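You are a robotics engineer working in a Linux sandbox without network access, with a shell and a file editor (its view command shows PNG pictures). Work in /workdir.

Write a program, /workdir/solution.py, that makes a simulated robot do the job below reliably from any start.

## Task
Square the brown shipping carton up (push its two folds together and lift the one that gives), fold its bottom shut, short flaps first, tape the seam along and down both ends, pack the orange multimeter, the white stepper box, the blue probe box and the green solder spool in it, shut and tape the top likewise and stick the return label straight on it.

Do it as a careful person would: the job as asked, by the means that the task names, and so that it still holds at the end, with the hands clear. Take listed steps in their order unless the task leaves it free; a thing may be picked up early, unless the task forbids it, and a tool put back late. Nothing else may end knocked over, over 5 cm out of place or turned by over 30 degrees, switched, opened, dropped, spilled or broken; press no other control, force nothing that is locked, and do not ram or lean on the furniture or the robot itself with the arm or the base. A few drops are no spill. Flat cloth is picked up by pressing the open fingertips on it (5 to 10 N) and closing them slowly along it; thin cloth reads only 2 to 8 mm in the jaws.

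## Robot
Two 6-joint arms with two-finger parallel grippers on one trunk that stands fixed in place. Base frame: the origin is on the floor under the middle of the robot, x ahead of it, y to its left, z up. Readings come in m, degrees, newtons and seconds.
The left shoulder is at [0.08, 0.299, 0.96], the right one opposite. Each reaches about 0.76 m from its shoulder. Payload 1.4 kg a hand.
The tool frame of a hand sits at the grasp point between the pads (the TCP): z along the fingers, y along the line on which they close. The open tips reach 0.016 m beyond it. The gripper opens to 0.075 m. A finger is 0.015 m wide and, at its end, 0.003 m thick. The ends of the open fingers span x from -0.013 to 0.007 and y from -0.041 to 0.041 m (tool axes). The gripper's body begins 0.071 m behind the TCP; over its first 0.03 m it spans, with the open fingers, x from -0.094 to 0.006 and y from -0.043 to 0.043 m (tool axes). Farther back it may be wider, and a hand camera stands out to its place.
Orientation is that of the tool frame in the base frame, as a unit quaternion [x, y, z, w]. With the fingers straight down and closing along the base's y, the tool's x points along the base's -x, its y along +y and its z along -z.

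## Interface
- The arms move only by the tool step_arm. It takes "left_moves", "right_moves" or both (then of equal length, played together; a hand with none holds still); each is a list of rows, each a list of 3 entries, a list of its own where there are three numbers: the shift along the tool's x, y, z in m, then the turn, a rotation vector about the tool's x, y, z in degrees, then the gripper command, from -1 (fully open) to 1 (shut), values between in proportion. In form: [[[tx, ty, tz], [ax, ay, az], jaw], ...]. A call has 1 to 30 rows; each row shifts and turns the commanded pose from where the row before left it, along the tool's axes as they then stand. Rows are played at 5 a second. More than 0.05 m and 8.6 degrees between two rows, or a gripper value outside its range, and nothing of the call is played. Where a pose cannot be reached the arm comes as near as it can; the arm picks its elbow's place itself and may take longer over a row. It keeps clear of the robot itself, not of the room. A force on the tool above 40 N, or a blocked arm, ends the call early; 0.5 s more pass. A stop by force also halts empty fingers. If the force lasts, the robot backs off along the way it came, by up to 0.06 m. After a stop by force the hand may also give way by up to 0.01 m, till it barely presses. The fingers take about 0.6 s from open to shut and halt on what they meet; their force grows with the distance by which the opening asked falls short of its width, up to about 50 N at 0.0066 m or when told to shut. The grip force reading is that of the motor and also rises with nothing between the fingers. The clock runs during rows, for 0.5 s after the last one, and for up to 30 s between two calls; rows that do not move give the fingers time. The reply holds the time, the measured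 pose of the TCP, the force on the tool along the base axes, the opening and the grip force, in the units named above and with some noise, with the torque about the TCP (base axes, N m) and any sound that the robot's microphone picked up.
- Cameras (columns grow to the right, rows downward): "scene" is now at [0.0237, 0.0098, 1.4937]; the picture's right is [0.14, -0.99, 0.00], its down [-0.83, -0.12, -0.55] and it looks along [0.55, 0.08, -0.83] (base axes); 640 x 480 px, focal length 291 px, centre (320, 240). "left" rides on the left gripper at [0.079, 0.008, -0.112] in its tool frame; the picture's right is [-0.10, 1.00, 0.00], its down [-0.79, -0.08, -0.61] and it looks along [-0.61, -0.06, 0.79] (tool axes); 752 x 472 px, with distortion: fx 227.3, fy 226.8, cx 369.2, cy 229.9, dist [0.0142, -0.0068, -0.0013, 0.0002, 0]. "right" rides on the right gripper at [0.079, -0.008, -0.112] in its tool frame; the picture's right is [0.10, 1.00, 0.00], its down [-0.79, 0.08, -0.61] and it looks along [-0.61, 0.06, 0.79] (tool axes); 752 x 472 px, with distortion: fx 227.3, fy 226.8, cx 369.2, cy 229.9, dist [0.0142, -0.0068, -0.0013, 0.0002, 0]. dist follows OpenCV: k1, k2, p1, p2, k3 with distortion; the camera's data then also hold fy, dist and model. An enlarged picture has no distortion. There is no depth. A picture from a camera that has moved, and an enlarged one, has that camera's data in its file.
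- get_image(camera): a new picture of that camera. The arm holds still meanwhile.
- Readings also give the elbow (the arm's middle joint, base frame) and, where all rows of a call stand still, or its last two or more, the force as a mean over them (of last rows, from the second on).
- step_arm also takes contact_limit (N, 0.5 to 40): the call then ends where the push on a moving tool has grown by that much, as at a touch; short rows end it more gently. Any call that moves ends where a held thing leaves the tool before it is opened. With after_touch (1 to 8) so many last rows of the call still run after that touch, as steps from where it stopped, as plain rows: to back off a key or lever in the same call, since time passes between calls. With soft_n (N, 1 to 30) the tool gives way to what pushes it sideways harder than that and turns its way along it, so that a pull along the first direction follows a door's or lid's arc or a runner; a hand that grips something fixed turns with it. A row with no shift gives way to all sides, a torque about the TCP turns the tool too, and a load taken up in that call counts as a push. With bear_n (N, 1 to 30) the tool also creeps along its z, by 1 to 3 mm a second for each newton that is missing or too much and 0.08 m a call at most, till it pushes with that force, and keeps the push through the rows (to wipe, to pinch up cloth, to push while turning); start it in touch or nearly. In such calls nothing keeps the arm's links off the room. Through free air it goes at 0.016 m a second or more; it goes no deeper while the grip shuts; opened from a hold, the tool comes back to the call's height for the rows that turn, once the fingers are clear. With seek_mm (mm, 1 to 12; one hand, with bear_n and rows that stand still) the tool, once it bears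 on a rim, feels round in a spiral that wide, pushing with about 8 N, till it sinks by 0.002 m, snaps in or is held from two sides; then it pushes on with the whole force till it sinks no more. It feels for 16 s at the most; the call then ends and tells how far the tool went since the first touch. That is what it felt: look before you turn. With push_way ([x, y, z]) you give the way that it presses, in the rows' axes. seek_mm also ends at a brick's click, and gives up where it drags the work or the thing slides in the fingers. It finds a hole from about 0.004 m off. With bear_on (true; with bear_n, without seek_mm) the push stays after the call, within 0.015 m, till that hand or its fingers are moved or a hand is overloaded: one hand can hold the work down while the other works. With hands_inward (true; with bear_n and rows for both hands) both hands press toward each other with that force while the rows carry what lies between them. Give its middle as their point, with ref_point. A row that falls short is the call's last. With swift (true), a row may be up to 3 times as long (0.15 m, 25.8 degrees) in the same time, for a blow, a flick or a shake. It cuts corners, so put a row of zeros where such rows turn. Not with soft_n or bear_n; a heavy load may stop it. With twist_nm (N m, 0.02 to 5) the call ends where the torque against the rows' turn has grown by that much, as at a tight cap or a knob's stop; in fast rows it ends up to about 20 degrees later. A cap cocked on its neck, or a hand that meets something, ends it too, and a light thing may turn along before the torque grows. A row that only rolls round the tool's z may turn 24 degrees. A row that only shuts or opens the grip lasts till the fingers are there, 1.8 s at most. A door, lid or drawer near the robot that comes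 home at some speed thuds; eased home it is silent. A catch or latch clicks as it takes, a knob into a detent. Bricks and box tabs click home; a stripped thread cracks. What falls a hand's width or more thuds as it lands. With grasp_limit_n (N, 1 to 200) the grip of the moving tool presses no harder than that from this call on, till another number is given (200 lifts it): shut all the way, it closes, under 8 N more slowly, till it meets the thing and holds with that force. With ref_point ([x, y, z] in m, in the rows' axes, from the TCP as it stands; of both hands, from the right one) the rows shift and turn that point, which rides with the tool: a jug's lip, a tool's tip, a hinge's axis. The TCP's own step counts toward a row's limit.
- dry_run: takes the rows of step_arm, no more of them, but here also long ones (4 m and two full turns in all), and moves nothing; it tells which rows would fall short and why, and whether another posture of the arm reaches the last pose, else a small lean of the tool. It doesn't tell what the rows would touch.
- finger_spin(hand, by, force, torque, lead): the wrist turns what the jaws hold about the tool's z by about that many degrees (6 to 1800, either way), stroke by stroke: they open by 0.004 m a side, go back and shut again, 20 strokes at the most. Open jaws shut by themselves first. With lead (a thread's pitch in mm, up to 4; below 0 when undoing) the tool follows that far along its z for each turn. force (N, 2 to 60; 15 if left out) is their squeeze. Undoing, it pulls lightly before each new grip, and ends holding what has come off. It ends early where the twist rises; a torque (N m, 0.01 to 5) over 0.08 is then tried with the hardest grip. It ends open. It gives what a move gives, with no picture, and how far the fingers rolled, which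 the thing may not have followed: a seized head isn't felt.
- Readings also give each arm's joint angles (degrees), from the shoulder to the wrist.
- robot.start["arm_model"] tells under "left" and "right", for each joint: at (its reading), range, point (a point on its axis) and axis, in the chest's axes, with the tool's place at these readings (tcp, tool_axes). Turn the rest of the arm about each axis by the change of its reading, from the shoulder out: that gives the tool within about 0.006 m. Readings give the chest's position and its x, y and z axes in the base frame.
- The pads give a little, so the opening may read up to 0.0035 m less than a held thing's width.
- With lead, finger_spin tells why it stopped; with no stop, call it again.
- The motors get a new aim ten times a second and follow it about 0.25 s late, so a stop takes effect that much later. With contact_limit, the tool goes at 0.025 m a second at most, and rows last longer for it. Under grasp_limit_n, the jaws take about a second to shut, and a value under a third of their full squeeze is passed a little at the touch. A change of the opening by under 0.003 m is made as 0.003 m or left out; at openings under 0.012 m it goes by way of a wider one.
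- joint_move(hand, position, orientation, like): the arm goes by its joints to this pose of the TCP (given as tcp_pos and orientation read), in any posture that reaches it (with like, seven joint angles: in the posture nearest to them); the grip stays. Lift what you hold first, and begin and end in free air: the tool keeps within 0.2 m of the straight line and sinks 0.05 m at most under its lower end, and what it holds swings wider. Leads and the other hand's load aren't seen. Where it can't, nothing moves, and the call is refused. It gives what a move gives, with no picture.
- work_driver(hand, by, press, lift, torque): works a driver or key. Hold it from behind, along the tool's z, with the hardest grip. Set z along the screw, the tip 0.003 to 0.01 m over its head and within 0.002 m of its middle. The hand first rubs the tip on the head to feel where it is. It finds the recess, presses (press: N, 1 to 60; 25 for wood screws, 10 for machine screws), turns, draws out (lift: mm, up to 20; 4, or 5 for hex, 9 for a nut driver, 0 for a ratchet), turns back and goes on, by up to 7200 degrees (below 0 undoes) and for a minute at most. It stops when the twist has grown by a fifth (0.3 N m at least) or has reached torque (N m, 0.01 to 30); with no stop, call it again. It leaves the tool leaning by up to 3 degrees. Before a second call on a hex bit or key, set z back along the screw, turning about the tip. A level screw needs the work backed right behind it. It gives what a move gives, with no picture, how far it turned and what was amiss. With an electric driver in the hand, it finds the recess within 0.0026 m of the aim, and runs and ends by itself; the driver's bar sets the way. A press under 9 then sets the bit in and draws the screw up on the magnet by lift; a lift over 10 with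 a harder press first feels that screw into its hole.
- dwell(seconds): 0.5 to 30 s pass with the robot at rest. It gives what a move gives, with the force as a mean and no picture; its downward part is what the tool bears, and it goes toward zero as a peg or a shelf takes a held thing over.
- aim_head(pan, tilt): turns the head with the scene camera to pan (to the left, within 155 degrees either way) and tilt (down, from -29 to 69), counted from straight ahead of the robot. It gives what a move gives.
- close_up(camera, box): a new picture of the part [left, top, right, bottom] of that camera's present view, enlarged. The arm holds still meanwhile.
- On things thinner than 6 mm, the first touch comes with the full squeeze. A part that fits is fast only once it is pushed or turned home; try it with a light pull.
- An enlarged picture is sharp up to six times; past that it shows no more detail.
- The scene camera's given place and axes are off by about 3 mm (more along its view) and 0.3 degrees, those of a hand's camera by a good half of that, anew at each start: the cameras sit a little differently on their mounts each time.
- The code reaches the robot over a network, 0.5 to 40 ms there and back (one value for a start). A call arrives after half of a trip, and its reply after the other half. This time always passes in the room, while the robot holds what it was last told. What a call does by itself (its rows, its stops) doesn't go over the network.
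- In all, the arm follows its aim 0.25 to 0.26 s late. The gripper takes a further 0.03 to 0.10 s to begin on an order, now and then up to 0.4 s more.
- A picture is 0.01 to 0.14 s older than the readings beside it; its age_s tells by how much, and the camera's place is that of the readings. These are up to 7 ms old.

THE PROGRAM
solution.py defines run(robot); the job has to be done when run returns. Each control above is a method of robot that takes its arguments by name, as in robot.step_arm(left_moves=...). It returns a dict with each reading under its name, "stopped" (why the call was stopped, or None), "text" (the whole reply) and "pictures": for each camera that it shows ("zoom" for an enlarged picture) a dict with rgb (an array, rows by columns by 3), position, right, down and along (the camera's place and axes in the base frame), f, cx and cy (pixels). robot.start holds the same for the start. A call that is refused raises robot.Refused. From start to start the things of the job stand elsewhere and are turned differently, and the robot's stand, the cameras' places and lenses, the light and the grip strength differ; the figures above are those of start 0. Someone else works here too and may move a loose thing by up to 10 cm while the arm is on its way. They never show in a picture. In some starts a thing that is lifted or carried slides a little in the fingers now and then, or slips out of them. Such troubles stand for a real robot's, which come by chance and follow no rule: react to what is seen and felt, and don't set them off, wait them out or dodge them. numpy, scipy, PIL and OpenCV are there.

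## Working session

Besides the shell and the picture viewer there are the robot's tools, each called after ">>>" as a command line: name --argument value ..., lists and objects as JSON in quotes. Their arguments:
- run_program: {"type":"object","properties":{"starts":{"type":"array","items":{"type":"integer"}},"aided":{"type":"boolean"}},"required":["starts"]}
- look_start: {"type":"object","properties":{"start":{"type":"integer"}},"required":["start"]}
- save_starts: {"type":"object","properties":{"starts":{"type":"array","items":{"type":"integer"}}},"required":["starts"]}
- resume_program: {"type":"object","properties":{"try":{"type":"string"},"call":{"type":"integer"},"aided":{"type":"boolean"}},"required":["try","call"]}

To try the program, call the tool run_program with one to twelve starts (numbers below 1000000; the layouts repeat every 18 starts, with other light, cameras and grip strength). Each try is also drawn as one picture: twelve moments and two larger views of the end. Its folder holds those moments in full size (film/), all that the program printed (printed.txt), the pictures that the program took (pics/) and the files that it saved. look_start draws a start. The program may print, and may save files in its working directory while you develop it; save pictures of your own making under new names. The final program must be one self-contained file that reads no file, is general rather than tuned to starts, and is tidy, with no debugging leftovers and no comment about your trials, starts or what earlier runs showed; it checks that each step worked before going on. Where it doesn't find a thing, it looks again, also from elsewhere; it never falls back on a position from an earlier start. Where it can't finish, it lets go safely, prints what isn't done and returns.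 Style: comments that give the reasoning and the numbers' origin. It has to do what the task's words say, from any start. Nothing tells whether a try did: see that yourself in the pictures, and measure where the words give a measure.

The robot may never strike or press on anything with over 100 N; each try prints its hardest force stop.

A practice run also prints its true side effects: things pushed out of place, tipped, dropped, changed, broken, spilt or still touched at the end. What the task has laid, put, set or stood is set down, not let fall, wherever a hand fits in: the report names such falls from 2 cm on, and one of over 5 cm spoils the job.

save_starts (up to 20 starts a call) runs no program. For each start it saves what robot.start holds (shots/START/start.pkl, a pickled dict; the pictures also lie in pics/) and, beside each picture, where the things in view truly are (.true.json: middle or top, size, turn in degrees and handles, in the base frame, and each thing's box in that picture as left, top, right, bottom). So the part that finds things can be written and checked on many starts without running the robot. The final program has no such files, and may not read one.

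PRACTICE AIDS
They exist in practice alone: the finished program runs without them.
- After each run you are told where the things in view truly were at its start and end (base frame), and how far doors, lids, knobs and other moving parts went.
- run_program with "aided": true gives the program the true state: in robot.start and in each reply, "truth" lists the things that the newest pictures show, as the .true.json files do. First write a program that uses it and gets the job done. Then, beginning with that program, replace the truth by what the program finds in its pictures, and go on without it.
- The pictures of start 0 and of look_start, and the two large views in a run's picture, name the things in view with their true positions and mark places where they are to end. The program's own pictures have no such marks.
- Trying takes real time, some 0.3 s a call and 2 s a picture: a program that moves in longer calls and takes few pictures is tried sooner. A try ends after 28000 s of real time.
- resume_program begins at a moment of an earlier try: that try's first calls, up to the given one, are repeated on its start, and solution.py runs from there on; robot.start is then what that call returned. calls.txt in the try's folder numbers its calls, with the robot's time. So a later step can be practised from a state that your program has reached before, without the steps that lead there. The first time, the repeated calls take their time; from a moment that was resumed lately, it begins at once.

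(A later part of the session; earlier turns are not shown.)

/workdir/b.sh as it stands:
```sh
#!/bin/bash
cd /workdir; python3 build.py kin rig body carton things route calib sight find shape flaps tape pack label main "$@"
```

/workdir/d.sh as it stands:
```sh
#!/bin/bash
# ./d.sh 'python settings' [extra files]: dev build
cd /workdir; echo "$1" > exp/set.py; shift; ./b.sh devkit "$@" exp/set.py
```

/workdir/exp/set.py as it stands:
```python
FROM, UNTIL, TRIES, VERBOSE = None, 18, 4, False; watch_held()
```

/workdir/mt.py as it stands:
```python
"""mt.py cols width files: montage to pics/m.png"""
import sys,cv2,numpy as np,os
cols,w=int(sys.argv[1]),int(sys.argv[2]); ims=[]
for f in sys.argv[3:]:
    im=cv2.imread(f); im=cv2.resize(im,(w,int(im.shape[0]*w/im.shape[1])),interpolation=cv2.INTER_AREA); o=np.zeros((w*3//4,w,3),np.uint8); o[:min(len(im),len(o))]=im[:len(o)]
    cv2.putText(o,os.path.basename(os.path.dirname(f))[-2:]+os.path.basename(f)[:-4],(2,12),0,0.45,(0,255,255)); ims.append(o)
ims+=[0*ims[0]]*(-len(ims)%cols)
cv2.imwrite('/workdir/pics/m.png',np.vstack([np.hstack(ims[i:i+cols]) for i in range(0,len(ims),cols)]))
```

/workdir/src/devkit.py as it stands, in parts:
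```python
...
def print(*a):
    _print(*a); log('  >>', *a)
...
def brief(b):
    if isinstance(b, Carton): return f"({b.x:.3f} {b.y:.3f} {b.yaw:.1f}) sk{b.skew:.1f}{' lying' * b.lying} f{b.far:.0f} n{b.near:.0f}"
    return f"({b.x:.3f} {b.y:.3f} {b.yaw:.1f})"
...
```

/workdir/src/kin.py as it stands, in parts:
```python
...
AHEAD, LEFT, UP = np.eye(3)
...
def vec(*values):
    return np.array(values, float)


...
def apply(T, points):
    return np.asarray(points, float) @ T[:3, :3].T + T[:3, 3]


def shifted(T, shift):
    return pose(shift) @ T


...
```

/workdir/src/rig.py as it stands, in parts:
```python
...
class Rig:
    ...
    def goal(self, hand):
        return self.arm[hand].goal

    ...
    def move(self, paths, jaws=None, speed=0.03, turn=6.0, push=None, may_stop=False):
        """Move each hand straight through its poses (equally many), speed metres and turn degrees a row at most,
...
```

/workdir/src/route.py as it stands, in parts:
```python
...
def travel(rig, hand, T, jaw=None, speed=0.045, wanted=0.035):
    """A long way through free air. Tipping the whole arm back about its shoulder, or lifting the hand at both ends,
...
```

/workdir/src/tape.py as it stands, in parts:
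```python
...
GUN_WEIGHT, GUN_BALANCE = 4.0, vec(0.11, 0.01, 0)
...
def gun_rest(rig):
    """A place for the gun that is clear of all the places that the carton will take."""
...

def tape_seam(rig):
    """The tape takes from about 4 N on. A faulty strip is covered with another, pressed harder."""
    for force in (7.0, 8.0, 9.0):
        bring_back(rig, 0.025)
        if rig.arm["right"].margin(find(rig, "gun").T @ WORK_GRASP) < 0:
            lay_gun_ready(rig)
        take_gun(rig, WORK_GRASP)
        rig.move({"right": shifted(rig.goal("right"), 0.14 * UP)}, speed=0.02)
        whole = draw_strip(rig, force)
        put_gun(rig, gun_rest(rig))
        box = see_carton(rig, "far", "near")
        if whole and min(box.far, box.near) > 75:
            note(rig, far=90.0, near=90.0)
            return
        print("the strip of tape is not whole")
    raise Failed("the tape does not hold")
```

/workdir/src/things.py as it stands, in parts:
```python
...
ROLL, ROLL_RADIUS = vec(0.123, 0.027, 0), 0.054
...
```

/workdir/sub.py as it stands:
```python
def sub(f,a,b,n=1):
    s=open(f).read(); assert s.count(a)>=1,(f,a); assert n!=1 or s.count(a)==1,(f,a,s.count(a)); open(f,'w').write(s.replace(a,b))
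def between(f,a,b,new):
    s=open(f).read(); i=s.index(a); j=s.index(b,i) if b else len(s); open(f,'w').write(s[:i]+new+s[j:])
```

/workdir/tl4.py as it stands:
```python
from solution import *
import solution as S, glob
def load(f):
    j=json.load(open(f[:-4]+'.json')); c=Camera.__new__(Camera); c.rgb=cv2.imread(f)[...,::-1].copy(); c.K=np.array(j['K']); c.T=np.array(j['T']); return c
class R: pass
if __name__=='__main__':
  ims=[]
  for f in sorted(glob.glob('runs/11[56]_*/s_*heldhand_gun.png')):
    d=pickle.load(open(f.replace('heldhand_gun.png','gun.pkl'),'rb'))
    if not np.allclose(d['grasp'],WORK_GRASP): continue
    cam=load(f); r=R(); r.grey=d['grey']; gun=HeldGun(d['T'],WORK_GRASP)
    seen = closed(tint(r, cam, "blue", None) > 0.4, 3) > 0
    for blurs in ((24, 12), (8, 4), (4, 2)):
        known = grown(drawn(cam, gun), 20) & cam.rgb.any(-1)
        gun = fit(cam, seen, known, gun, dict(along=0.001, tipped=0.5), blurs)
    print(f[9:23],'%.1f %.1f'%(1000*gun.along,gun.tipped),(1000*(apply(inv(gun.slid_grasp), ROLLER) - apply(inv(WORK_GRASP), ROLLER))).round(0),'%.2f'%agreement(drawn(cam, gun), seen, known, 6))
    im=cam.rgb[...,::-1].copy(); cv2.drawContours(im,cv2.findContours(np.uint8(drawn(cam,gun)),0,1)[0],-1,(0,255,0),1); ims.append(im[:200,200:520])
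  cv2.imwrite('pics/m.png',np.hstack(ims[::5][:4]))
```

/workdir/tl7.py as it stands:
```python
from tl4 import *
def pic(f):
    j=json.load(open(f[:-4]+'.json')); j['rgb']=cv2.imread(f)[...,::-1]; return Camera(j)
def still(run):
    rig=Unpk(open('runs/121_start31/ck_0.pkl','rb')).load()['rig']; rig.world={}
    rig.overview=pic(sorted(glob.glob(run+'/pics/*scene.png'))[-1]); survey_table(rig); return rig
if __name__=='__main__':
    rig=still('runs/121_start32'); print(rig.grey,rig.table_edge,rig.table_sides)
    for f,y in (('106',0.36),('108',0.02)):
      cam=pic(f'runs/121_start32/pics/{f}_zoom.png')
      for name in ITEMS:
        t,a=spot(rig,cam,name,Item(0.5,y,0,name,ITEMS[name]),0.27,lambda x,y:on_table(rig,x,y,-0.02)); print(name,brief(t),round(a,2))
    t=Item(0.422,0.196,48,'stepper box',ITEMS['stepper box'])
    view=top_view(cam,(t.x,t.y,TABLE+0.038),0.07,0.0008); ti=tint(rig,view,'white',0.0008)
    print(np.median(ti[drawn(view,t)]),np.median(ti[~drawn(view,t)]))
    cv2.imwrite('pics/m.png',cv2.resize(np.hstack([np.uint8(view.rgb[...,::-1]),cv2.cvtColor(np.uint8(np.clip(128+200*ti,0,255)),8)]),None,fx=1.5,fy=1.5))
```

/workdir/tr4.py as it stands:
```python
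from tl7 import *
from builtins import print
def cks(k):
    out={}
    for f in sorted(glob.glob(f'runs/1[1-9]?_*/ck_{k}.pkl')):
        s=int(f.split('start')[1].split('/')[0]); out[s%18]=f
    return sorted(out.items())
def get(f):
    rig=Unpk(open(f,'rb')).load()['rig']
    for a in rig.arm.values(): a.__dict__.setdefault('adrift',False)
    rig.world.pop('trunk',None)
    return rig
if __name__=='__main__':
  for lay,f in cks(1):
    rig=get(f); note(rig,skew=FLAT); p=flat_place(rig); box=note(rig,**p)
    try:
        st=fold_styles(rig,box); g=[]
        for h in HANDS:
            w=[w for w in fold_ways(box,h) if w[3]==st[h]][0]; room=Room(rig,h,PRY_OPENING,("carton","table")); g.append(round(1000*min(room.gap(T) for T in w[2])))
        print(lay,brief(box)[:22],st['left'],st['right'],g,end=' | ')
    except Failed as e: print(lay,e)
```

```bash
cd /workdir && cat src/find.py
```

```text
from sight import *

# Someone may move a thing by 0.1 m.
MOVED_BY = 0.125
# An outline that is rightly fitted agrees to 0.7 or more, a wrong one to 0.3 or less.
GOOD_MATCH = 0.55


def hidden_by_others(rig, view, name):
    return painted(view, [(block, 1) for thing in ("carton", "gun") if thing != name and thing in rig.world for block in rig.world[thing].blocks()])


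def spot(rig, cam, name, guess, half, allowed, turn=180):
    """Look for a thing in a picture, within half (along x and y) of the guess and turned by up to turn from it.
    Gives it with the agreement of its outline."""
    free = in_view(rig, cam)

    def prepared(thing, half, scale):
        top = max(block.corners[:, 2].max() for block, _ in thing.marks())
        view = top_view(cam, (thing.x, thing.y, min(top, TABLE + FEEDER_HEIGHT)), half, scale)
        known = carried_over(free, cam, view) > 0.99
        return view, tint(rig, view, thing.colour, scale), ~grown(~known | hidden_by_others(rig, view, name), 3)

    reach = 0.02 + max(np.linalg.norm(block.corners[:, :2] - (guess.x, guess.y), axis=1).max() for block, _ in guess.marks())
    turn = min(turn, guess.turns / 2)
    thing = search(*prepared(guess, np.add(half, reach), 0.002), guess, guess.yaw + np.unique(np.linspace(-turn, turn, 1 + 2 * max(6, int(turn / 9)))), allowed)
    steps = dict(x=0.002, y=0.002, yaw=1.5 * bool(thing.turns))
    return refine(*prepared(thing, reach, 0.0008), thing, steps, 14, 6 if thing.colour == "card" else 3)


def near(thing):
    return lambda x, y: np.hypot(x - thing.x, y - thing.y) < MOVED_BY


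def on_table(rig, x, y, margin=0.0):
    return (x > rig.table_edge + margin) & (x < 0.8) & (y > rig.table_sides[0] + margin) & (y < rig.table_sides[1] - margin)


def same_place(a, b, within=0.012, turn=6):
    return np.hypot(a.x - b.x, a.y - b.y) < within and abs(a.yaw - b.yaw) < turn


def survey_table(rig):
    """The table's colour and its edges, from the head camera's whole view."""
    view = top_view(rig.overview, (0.45, 0, TABLE), (0.3, 0.75), 0.002)
    x, y = [view.at_height(np.outer(np.arange(count), way), TABLE)[:, axis] for axis, count, way in ((0, len(view.rgb), (0, 1)), (1, view.rgb.shape[1], (1, 0)))]
    # The bluer half of what lies before the robot is nearly all table.
    pixels = view.rgb[(x > 0.38) & (x < 0.62)][:, np.abs(y - 0.04) < 0.42].reshape(-1, 3)
    blueness = pixels[:, 2] / (pixels.sum(1) + 1)
    rig.grey = np.median(pixels[blueness > np.median(blueness)], axis=0)
    light = np.minimum((view.rgb / rig.grey).min(-1), 0.7)
    # The floor before the table is dark, and so are the gaps between it and the benches on either side.
    across = np.median(light[:, np.abs(y) < 0.4], axis=1)
    rig.table_edge = x[3:-3][np.argmax((across[:-6] - across[6:]) * (x[3:-3] < 0.45))]
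    along = np.percentile(light[(x > rig.table_edge + 0.02) & (x < rig.table_edge + 0.35)], 75, axis=0)[None]
    gap = (closed(along, 8) - along)[0]
    rig.table_sides = [y[np.argmax(gap * (np.abs(side * y - 0.48) < 0.16))] for side in (-1, 1)]
    # The benches hold other work, up to 0.075 m high and from 0.03 m beyond the table.
    benches = [Block("bench", pose((0.7, edge + side * 0.23, TABLE)), (0.8, 0.4, 0.15)) for side, edge in zip((-1, 1), rig.table_sides)]
    rig.world.update(table=Fixed(Block("table", pose((0.7, 0, TABLE - 0.05)), (0.9, 3.0, 0.1))), benches=Fixed(*benches))


def see_again(rig, name, cam=None):
    """Look for a thing round where it was. Tells whether it is there."""
    guess = rig.world[name]
    cam = cam or look_at(rig, guess.T[:3, 3], 0.26 if name == "gun" else 0.18)
    # The gun's handle may jut out over the table's edge.
    thing, agrees = spot(rig, cam, name, guess, MOVED_BY, lambda x, y: near(guess)(x, y) & on_table(rig, x, y, -0.2 * (name == "gun")),
                         180 if name in ITEMS else 45)
    if agrees > GOOD_MATCH:
        rig.world[name] = thing
    return agrees > GOOD_MATCH


def views_of_table(rig):
    """Pictures of the whole table, each with the point that it looks at: from the head, then from the hands."""
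    for y in (0.36, -0.34, 0.02):
        yield vec(0.5, y, TABLE), look_at(rig, vec(0.48, y, TABLE), 0.28)
    for hand, y in product(HANDS, (0.36, 0.12)):
        T = tool((0.32, SIDE[hand] * y, 1.02), (0.35, 0, -1))
        if rig.arm[hand].held is None and best_way(rig, [(0, hand, [T], True)], MAX_OPENING):
            travel(rig, hand, T, OPEN)
            yield vec(0.5, SIDE[hand] * y, TABLE), rig.look(hand)
            park(rig, hand)


def find_anywhere(rig, name, guess, allowed, turn=180):
    best = (GOOD_MATCH, None)
    for count, (centre, cam) in enumerate(views_of_table(rig)):
        thing, agrees = spot(rig, cam, name, replace(guess, x=centre[0], y=centre[1]), 0.27, allowed, turn)
        best = max(best, (agrees, thing), key=lambda pair: pair[0])
        if best[1] and count >= 2:
            park(rig, *HANDS)
            rig.world[name] = best[1]
            return best[1]
    raise Failed("the %s is not to be seen" % name)


def find(rig, name):
    """A loose thing's place from the head camera: where it was last, or else anywhere on the table."""
    if name not in rig.world or not see_again(rig, name):
        park(rig, *HANDS)
        rig.world.pop(name, None)
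        guess = Item(0, 0, 0, name, ITEMS[name]) if name in ITEMS else {"gun": Gun, "feeder": Feeder}[name](0, 0, 0)
        find_anywhere(rig, name, guess, lambda x, y: on_table(rig, x, y, -0.02))
    return rig.world[name]


def look_round(rig):
    """Bring the places of the loose things up to date, as far as they are in view."""
    for side in (1, -1):
        names = [name for name in (*ITEMS, "gun", "feeder") if name in rig.world and side * rig.world[name].y > 0]
        if names:
            cam = look_at(rig, vec(0.48, side * 0.35, TABLE), 0.28)
            for name in names:
                see_again(rig, name, cam)


def come_over(rig, hand, name, above, width):
    """Bring the open hand to the pose above(thing) and look again from there, since the thing may have been moved."""
    rig.arm[hand].push_at, unseen = TIP, None
    for _ in range(4):
        thing = rig.world[name]
        travel(rig, hand, above(thing), jaw_for(width))
        rig.settle(hand)
        # The hand's camera sees the label at too flat an angle to measure it well.
        if name == "feeder" and see_again(rig, name) or see_again(rig, name, rig.look(hand)):
            if same_place(thing, rig.world[name]):
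                return rig.world[name]
        elif unseen and same_place(thing, unseen):
            return thing
        else:
            unseen = thing
            park(rig, hand)
            find(rig, name)
    raise Failed("the %s does not stay in its place" % name)


def go_down_on(rig, hand, name, choose, grasp, width):
    """Bring the open hand down to grasp(thing, how), where how is choose(thing). Gives the thing and how."""
    def above(thing):
        chosen.append(choose(thing))
        return backed(grasp(thing, chosen[-1]), 0.06)

    chosen = []
    for _ in range(3):
        thing = come_over(rig, hand, name, above, width)
        T = grasp(thing, chosen[-1])
        # The thing may be moved even now, and the fingers may then land on it.
        rig.move({hand: [backed(T, 0.03)] + [backed(T, 0.004)] * 3}, speed=0.012)
        if rig.miss(hand)[2] < 0.008:
            rig.reach({hand: T})
            # From so near, the gun shows only its handle, which tells little about a shift along it.
            if not see_again(rig, name, rig.look(hand)) or same_place(thing, rig.world[name], 0.025 if name == "gun" else 0.012):
                return thing, chosen[-1]
        rig.move({hand: backed(T, 0.06)})
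    raise Failed("the %s does not stay in its place" % name)


def carton_picture(rig, box, half):
    """A picture round the carton, its card pixels, and those pixels that can tell anything about it."""
    cam = look_at(rig, box.T[:3, 3] - box.way(z=WALL / 2), half)
    alike = [(block, 1) for name in ("gun", "multimeter") if name in rig.world for block in rig.world[name].blocks()]
    known = in_view(rig, cam) & ~grown(painted(cam, alike), 6) & (carried_over(rig.drawings, rig.overview, cam) < 0.3)
    return cam, tint(rig, cam, "card", None) > 0, known


def fit_carton(picture, guess, loose=(), widely=False):
    cam, seen, known = picture
    if widely:
        view = top_view(cam, guess.T[:3, 3], 0.36, 0.0025)
        guess = search(view, carried_over(seen, cam, view), carried_over(known, cam, view) > 0.99, guess, guess.yaw + np.arange(-30, 31, 10), near(guess))
    box = fit(cam, seen, known, guess, dict(x=0.002, y=0.002, yaw=1.0) | dict.fromkeys(loose, 2.0), (16, 8, 4, 2))
    agrees = agreement(drawn(cam, box), seen, known, 5)
    # A wall that has risen by a little looks like a flat one with a shadow beside it.
    if "skew" in loose and box.skew < FLAT + 14:
        box = fit_carton(picture, replace(box, skew=FLAT))[1]
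    return agrees, box


def see_carton(rig, *loose, otherwise=None):
    """Measure the carton's place and the named other fields; it may be lying as otherwise says instead."""
    guesses = [rig.world["carton"]] + [otherwise] * bool(otherwise)
    for widely, enough in ((False, 0.8), (True, 0.7), (True, 0.55)):
        picture = carton_picture(rig, guesses[0], 0.3 if widely else 0.19)
        agrees, box = max((fit_carton(picture, guess, loose, wide) for guess in guesses for wide in {False, widely}), key=lambda pair: pair[0])
        if agrees > enough:
            rig.world["carton"] = fit_carton(carton_picture(rig, box, 0.19), box, loose)[1] if widely else box
            return rig.world["carton"]
        if widely:
            park(rig, *[hand for hand in HANDS if rig.is_free(hand)])
    raise Failed("the carton is not to be seen as it should be")


def carton_moved(rig):
    """With hands hovering over it, only a clearly better fit elsewhere counts."""
    box = rig.world["carton"]
    picture = cam, seen, known = carton_picture(rig, box, 0.26)
    agrees = agreement(drawn(cam, box), seen, known, 5)
    if agrees > 0.65:
        return False
    better, moved = fit_carton(picture, box, widely=True)
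    if better < max(0.65, agrees + 0.2) or same_place(box, moved, 0.008):
        return False
    rig.world["carton"] = moved
    return True
```

```bash
cd /workdir && cat > ts11.py <<'EOF'
from tr4 import *
for lay,f in cks(3):
    rig=get(f)
    g=gun_rest(rig)
    com=apply(g.T,GUN_BALANCE); roll=apply(g.T,ROLL); home=rig.world['gun']; hc=apply(home.T,GUN_BALANCE)
    print(lay,'edge',round(rig.table_edge,3),np.round(rig.table_sides,2),'rest',brief(g),'com in',round(1000*(com[0]-rig.table_edge)),round(1000*(com[1]-rig.table_sides[0])),'| home',brief(home),round(1000*(hc[0]-rig.table_edge)),round(1000*(hc[1]-rig.table_sides[0])),'spool',brief(rig.world['spool']))
EOF
time python3 ts11.py
```

```text
Traceback (most recent call last):
  File "/workdir/ts11.py", line 3, in <module>
    rig=get(f)
  File "/workdir/tr4.py", line 9, in get
    rig=Unpk(open(f,'rb')).load()['rig']
        ^^^^
NameError: name 'Unpk' is not defined

real	0m0.450s
user	0m0.565s
sys	0m0.057s
```

```bash
cd /workdir && head -5 tl7.py; cat build.py; ./d.sh 'FROM=None'; time python3 ts11.py
```

```text
from tl4 import *
def pic(f):
    j=json.load(open(f[:-4]+'.json')); j['rgb']=cv2.imread(f)[...,::-1]; return Camera(j)
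def still(run):
    rig=Unpk(open('runs/121_start31/ck_0.pkl','rb')).load()['rig']; rig.world={}
"""Concatenate src parts into solution.py:  python3 build.py part1 part2 ..."""
import sys,re,os
parts=sys.argv[1:]
names=[os.path.basename(f)[:-3] for f in os.listdir('src') if f.endswith('.py')]
out=[]
for p in parts:
    f=p if p.endswith('.py') else f'src/{p}.py'
    t=open(f).read()
    t=re.sub(r'^from (%s) import .*\n'%'|'.join(names),'',t,flags=re.M)
    out.append(t.strip('\n'))
f=os.environ.get('OUT','solution.py');open(f,'w').write('\n\n\n'.join(out)+'\n')
compile(open(f).read(),'solution.py','exec')Traceback (most recent call last):
  File "/workdir/ts11.py", line 4, in <module>
    g=gun_rest(rig)
  File "/workdir/solution.py", line 1891, in gun_rest
    gun = gun_place(rig, guns, (CARRY_GRASP, WORK_GRASP), on_top(rig.world, "gun", "carton") + [block for box in cartons for block in box.blocks()])
  File "/workdir/solution.py", line 1881, in gun_place
    if all(rig.admits("right", T) for grasp in grasps for T in (gun.T @ grasp, backed(gun.T @ grasp, 0.06), shifted(gun.T @ grasp, 0.1 * UP))):
       ~~~^^^^^^^^^^^^^^^^^^^^^^^^^^^^^^^^^^^^^^^^^^^^^^^^^^^^^^^^^^^^^^^^^^^^^^^^^^^^^^^^^^^^^^^^^^^^^^^^^^^^^^^^^^^^^^^^^^^^^^^^^^^^^^^^^^^^
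  File "/workdir/solution.py", line 1881, in <genexpr>
    if all(rig.admits("right", T) for grasp in grasps for T in (gun.T @ grasp, backed(gun.T @ grasp, 0.06), shifted(gun.T @ grasp, 0.1 * UP))):
           ~~~~~~~~~~^^^^^^^^^^^^
  File "/workdir/solution.py", line 409, in admits
    text = self.robot.dry_run(**{hand + "_moves": [[step[:3, 3].tolist(), rotvec(step[:3, :3]).tolist(), self.arm[hand].jaw]]})["text"]
           ^^^^^^^^^^^^^^^^^^
AttributeError: 'NoneType' object has no attribute 'dry_run'

real	0m2.489s
user	0m2.639s
sys	0m0.052s
```

```bash
cd /workdir && echo 'Rig.admits=lambda *a: True' >> tr4.py && time python3 ts11.py
```

```text
0 edge 0.292 [-0.42  0.54] rest (0.260 -0.220 -46.0) com in 52 132 | home (0.424 -0.284 10.3) 239 169 spool (0.488 -0.351 0.0)
1 edge 0.248 [-0.53  0.43] rest (0.260 -0.520 40.0) com in 90 86 | home (0.383 -0.401 9.7) 242 156 spool (0.482 -0.500 0.0)
2 edge 0.288 [-0.43  0.54] rest (0.260 -0.400 40.0) com in 50 112 | home (0.417 -0.290 10.5) 235 173 spool (0.481 -0.357 0.0)
3 edge 0.33 [-0.54  0.43] rest (0.280 -0.220 -46.0) com in 34 244 | home (0.445 -0.396 8.5) 223 166 spool (0.487 -0.496 0.0)
4 edge 0.294 [-0.39  0.58] rest (0.320 -0.180 -46.0) com in 110 136 | home (0.414 -0.231 5.2) 229 177 spool (0.363 -0.358 0.0)
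5 edge 0.248 [-0.53  0.43] rest (0.260 -0.500 52.0) com in 72 121 | home (0.368 -0.389 7.3) 228 162 spool (0.406 -0.456 0.0)
6 edge 0.296 [-0.49  0.48] rest (0.260 -0.260 -56.0) com in 34 148 | home (0.426 -0.350 10.2) 237 174 spool (0.532 -0.459 0.0)
7 edge 0.244 [-0.48  0.49] rest (0.260 -0.480 52.0) com in 76 95 | home (0.376 -0.341 10.1) 238 170 spool (0.447 -0.451 0.0)
8 edge 0.254 [-0.43  0.54] rest (0.260 -0.420 52.0) com in 66 105 | home (0.363 -0.255 -4.4) 220 179 spool (0.390 -0.399 0.0)
9 edge 0.296 [-0.44  0.53] rest (0.260 -0.200 -56.0) com in 34 152 | home (0.482 -0.301 0.8) 296 148 spool (0.479 -0.400 0.0)
10 edge 0.34 [-0.48  0.49] rest (0.300 -0.200 -56.0) com in 30 190 | home (0.462 -0.332 9.2) 229 172 spool (0.466 -0.454 0.0)
11 edge 0.252 [-0.48  0.48] rest (0.260 -0.480 52.0) com in 68 93 | home (0.379 -0.321 2.8) 236 174 spool (0.522 -0.415 0.0)
12 edge 0.298 [-0.48  0.48] rest (0.260 -0.240 -56.0) com in 32 156 | home (0.486 -0.316 -2.4) 299 172 spool (0.541 -0.437 0.0)
13 edge 0.356 [-0.39  0.59] rest (0.300 -0.180 -46.0) com in 28 136 | home (0.476 -0.243 10.0) 226 174 spool (0.539 -0.311 0.0)
14 edge 0.34 [-0.59  0.38] rest (0.300 -0.260 -56.0) com in 30 240 | home (0.479 -0.452 10.5) 245 164 spool (0.520 -0.557 0.0)
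15 edge 0.344 [-0.43  0.53] rest (0.360 -0.360 52.0) com in 76 167 | home (0.476 -0.292 10.5) 238 172 spool (0.449 -0.360 0.0)
16 edge 0.304 [-0.49  0.49] rest (0.260 -0.240 -46.0) com in 40 174 | home (0.432 -0.339 7.3) 236 171 spool (0.541 -0.405 0.0)
17 edge 0.246 [-0.39  0.58] rest (0.260 -0.180 -46.0) com in 98 134 | home (0.417 -0.227 -3.1) 281 163 spool (0.492 -0.335 0.0)
real	0m51.090s
user	0m51.182s
sys	0m0.052s
```

```bash
cd /workdir && python3 - <<'EOF'
from sub import *
sub('src/tape.py','''        rig.move({"right": shifted(rig.goal("right"), 0.14 * UP)}, speed=0.02)
        whole''','''        raise_gun(rig)
        whole''')
sub('src/tape.py','''def tape_seam(rig):''','''def raise_gun(rig):
    """Up to where it has room to be turned roller down, and in from the table's edge, so that it hangs over the table."""
    T = rig.goal("right")
    inward = max(0, rig.table_edge + 0.15 - apply(T, rig.arm["right"].weight_at)[0])
    travel(rig, "right", shifted(T, vec(inward, -0.2 * inward, 0.14)), speed=0.02)


def tape_seam(rig):''')
EOF
./d.sh 'FROM, UNTIL, TRIES, VERBOSE = ("148_start46","15"), 15, 4, False; watch_held()'; sed -n 120,190p src/devkit.py; tail -12 runs/148_start46/log.txt
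```

```text
            C = self.world['carton'].T; R = C[:3, :3].T
            log('   ', w.split('/')[0][-4:], f'[{self.robot.n}]', *[f"{h[0]}: at{(1000*apply(inv(C) @ self.at(h), self.arm[h].push_at)).round(0)} miss{(R@self.miss(h)*1000).round(0)} F{(R@self.force(h)).round(0)}" for h in paths])
        return ok
    Rig.move = wrapped
def film(*names, half=0.22):
    """a picture after each move made directly by these functions"""
    plain = Rig.move
    def wrapped(self, paths, *a, **k):
        ok = plain(self, paths, *a, **k)
        w = where().split('/')[-1]
        if any(n in w for n in names) and not any(x.name == 'settle' for x in traceback.extract_stack()):
            snap(self, w.replace(':', ''), half=half)
            log('   ', w, f'[{self.robot.n}]', true_carton(self), *[f"{h[0]}: tip{apply(self.at(h), self.arm[h].push_at)} miss{(self.miss(h)*1000).round(0)} F{self.force(h).round(0)}" for h in paths])
        return ok
    Rig.move = wrapped
def trace_lag(*names):
    plain = Rig.move
    def wrapped(self, paths, *a, **k):
        aims = {h: self.arm[h].aim for h in paths}
        try: return plain(self, paths, *a, **k)
        finally:
            w = where()
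            if any(n in w for n in names):
                def d(h):
                    g = inv(self.read(h)) @ self.arm[h].aim
                    return f"{h[0]}: lag{self.lag(h).round(0)} {1000*np.linalg.norm(g[:3,3]):.0f}mm {np.linalg.norm(rotvec(g[:3,:3])):.0f}d"
                log('   ', w.split('/')[0][-4:], f'[{self.robot.n}]', *[d(h) for h in paths])
    Rig.move = wrapped

def in_hand(rig, hand, label):
    """log the true pose of the held thing in the tool frame, and keep pictures"""
    arm = rig.arm[hand]; T = rig.at(hand)
    snap(rig, 'held_' + label, T[:3, 3], 0.2 if label != 'gun' else 0.3)
    for k, t in rig.robot.truth.items():
        if t['n'] == rig.robot.n and arm.held in k and 'feeder' not in k:
            log('   held', label, rig.robot.n, (1000 * apply(inv(T), t['centre'])).round(0), 'yaw', t['yaw'], 'tilt', t.get('tilt'), 'w', rig.width(hand))
    hsnap(rig, 'heldhand_' + label, hand)
    pickle.dump(dict(T=T, grasp=arm.grasp, w=rig.width(hand), grey=rig.grey, box=rig.world['carton'].__dict__), open(f's_{rig.robot.n:04d}_{label}.pkl', 'wb'))
def watch_held():
    global see_held_gun, see_held_label, still_held, set_down, see_again
    g, l, st, sd, sa = see_held_gun, see_held_label, still_held, set_down, see_again
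    def see_held_gun(rig):
        try: g(rig)
        finally: log('   gun', rig.robot.n, (1000 * (apply(inv(rig.arm['right'].grasp), ROLLER) - apply(inv(WORK_GRASP), ROLLER))).round(0))
    def see_held_label(rig, *a):
        T = l(rig, *a); log('   label', rig.robot.n, (1000 * T[:2, 3]).round(0), rotvec(T[:3, :3])[2].round(1)); return T
    def set_down(rig, hand, item, *a):
        hsnap(rig, 'heldhand_' + item.name.split()[0], hand); return sd(rig, hand, item, *a)
    def see_again(rig, name, cam=None):
        before = rig.world[name]; ok = sa(rig, name, cam)
        if 'go_down_on' in where().split('/')[-1] and (not ok or not same_place(before, rig.world[name], 0.004)) or ok and np.hypot(before.x - rig.world[name].x, before.y - rig.world[name].y) > 0.015:
            log('   again', name, rig.robot.n, where().split('/')[-1], brief(before), brief(rig.world[name]) if ok else 'unseen')
        return ok
def slides(*names):
    """true carton travel along its own axes after each move made by these functions"""
    plain = Rig.move; first = []
    def wrapped(self, paths, *a, **k):
        ok = plain(self, paths, *a, **k)
        w = where()
        if any(n in w.split('/')[-1] for n in names) and not any(x.name == 'settle' for x in traceback.extract_stack()):
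            look_at(self, middle(self.world['carton'])[:3, 3], 0.3)
            t = self.robot.truth['brown shipping carton']; C = self.world['carton'].T; R = C[:3, :3].T
            first.append(np.array(t['centre']))
            log('   ', w.split('/')[0][-4:], 'box', (1000 * R @ (first[-1] - first[0]))[:2].round(0), t['yaw'], *[f"{h[0]}:{(1000*apply(inv(C) @ self.at(h), self.arm[h].push_at)).round(0)} m{(R@self.miss(h)*1000).round(0)} F{(R@self.force(h)).round(0)}" for h in paths], self.heard[-22:])
        return ok
    Rig.move = wrapped
    at mishap [817] l: p[0.238 0.561 1.07 ] miss[-1.5  1.6  9.6] F[-0.  0.  1.] w0.064 r: p[ 0.329 -0.231  0.944] miss[0. 0. 0.] F[0. 1. 0.] w0.0
     [0.514, 0.028, 0.787] y-37 t90 BB=90 RB=90 LW=88 LT=89 fT=53 BT=45 RT=89 
  >> mishap: the gun is not to be seen
    at mishap [844] l: p[0.241 0.562 1.059] miss[ 2.4  2.1 -1.4] F[3. 2. 2.] w0.0751 r: p[ 0.24  -0.559  1.064] miss[0.5 0.6 2.6] F[ 5. -2.  5.] w0.0751
     [0.514, 0.028, 0.787] y-37 t90 
  >> mishap: the gun is not to be seen
    at mishap [866] l: p[0.242 0.562 1.058] miss[ 2.9  2.5 -1.9] F[3. 1. 2.] w0.0751 r: p[ 0.239 -0.56   1.063] miss[-0.6  0.3  1.7] F[ 4. -2.  3.] w0.0751
     [0.514, 0.028, 0.787] y-37 t90 
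  >> mishap: the gun is not to be seen
    at mishap [888] l: p[0.242 0.562 1.058] miss[ 3.5  2.1 -1.8] F[3. 3. 4.] w0.0751 r: p[ 0.24  -0.56   1.064] miss[ 0.7 -0.7  2.6] F[ 4. -3.  5.] w0.0751
     [0.514, 0.028, 0.787] y-37 t90 
FAILED: the gun is not to be seen
```

>>> resume_program --try "148_start46" --call 799 --aided true

```text
start 46: the program ran to its end; ended at 2004 s after 105 calls; force stops 0; side effects: none; picture: runs/149_start46/film.png
truly, at the start (base frame, m): orange multimeter middle [0.525, 0.256, 0.755], turned -66.0 degrees; brown shipping carton inside top [0.476, 0.056, 0.818], turned -89.0 degrees; white stepper box middle [0.449, 0.359, 0.759], turned -94.0 degrees; blue probe box middle [0.55, 0.421, 0.752], turned -175.0 degrees; green solder spool middle [0.468, -0.459, 0.754], turned -151.0 degrees; return label middle [0.671, 0.334, 0.815], turned -60.0 degrees; brown shipping carton back bottom flap middle [0.435, -0.095, 0.751], turned to 0.0 degrees (shut 90.0, open 0.0); brown shipping carton right bottom flap middle [0.44, -0.13, 0.744], turned to -0.0 degrees (shut 90.0, open 0.0); brown shipping carton front bottom flap middle [0.431, 0.055, 0.742], turned to 0.0 degrees (shut 90.0, open 0.0); brown shipping carton left bottom flap middle [0.434, 0.09, 0.748], turned to 0.0 degrees (shut 90.0, open 0.0); brown shipping carton back wall middle [0.519, -0.093, 0.751], turned to 178.0 degrees (shut 90.0, open 0.0); brown shipping carton left wall middle [0.514, 0.092, 0.748], turned to 2.0 degrees (shut 90.0, open 0.0); white sleeve middle [0.449, 0.536, 0.762], turned 90.0 degrees; white sleeve middle [0.449, 0.562, 0.762], turned 90.0 degrees; brown shipping carton left top flap middle [0.594, 0.094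, 0.748], turned to 0.0 degrees (shut 90.0, open 0.0); white sleeve middle [0.449, 0.588, 0.762], turned 90.0 degrees
truly, at the end (base frame, m): brown shipping carton middle [0.514, 0.027, 0.787], turned -37.0 degrees; orange multimeter middle [0.469, 0.018, 0.762], turned -127.0 degrees; brown shipping carton inside top [0.468, -0.034, 0.748], turned -37.0 degrees; white stepper box middle [0.431, -0.026, 0.766], turned -38.0 degrees; blue probe box middle [0.547, -0.041, 0.759], turned -126.0 degrees; green solder spool middle [0.493, -0.075, 0.761], turned -58.0 degrees; return label middle [0.671, 0.334, 0.815], turned -60.0 degrees; white sleeve middle [0.449, 0.562, 0.762], turned 90.0 degrees; white sleeve middle [0.449, 0.536, 0.762], turned 90.0 degrees; white sleeve middle [0.449, 0.588, 0.762], turned 90.0 degrees; white sleeve middle [0.449, 0.614, 0.762], turned 90.0 degrees; red thumb nut middle [0.408, 0.684, 0.746], turned -90.0 degrees; ball castor middle [0.494, 0.575, 0.765], turned -90.0 degrees; digit tube middle [0.507, -0.569, 0.778], turned -82.0 degrees; red thumb nut middle [0.408, 0.74, 0.746], turned -90.0 degrees; digit tube middle [0.507, -0.615, 0.778], turned -104.0 degrees
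truly, parts that move: brown shipping carton back bottom flap turns from 90 (shut) to 0 (open) degrees: 0 at the start, -9.4 to 90.3 on the way, 90 at the end; brown shipping carton right bottom flap turns from 90 (shut) to 0 (open) degrees: -0 at the start, -0 to 129.6 on the way, 89.7 at the end; brown shipping carton front bottom flap turns from 90 (shut) to 0 (open) degrees: 0 at the start, -10.5 to 90.3 on the way, 90 at the end; brown shipping carton left bottom flap turns from 90 (shut) to 0 (open) degrees: 0 at the start, 0 to 129.1 on the way, 89.7 at the end; brown shipping carton back wall turns from 90 (shut) to 0 (open) degrees: 178 at the start, 45 to 178 on the way, 92.5 at the end; brown shipping carton left wall turns from 90 (shut) to 0 (open) degrees: 2 at the start, 2 to 135 on the way, 87.5 at the end; brown shipping carton left top flap turns from 90 (shut) to 0 (open) degrees: 0 at the start, 0 to 115 on the way, 90 at the end; brown shipping carton front top flap turns from 90 (shut) to 0 (open) degrees: 0 at the start, -10.2 to 90.3 on the way, 90.3 at the end
mishap: stopped in row 10 (right hand): the held thing left the tool; the commanded pose is now the measured one
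```

```bash
cd /workdir && cat runs/149_start46/log.txt; ls runs/149_start46/*.png
```

```text
== 15 tape the top [call 799 t 1776]
  STOPPED call 816 raise_gun:1998/travel:771 stopped in row 10 (right hand): the held thing left the tool; the commanded pose is now the measured one
  >> mishap: stopped in row 10 (right hand): the held thing left the tool; the commanded pose is now the measured one
    at mishap [816] l: p[0.238 0.561 1.07 ] miss[-1.5  1.7  9.8] F[-0. -0.  0.] w0.064 r: p[ 0.415 -0.235  0.89 ] miss[0. 0. 0.] F[-1.  0.  1.] w0.0
     [0.514, 0.028, 0.787] y-37 t90 BB=90 LB=90 LT=89 fT=53 BT=45 RT=89 
   gun 855 [2. 0. 2.]
  NOTE 883 draw_strip:1988/roll:1954 heard: snap
     (0.467 -0.031 53.5) sk1.5 f90 n90 | [0.514, 0.027, 0.787] y-37 t90 
== end [call 904 t 2004]
runs/149_start46/film.png
runs/149_start46/s_0817_mishap.png
runs/149_start46/s_0818_mishap_right.png
runs/149_start46/s_0904_step15.png
```

```bash
cd /workdir && python3 mt.py 2 560 runs/149_start46/s_0817_mishap.png runs/149_start46/s_0904_step15.png
```

```text
(no output)
```

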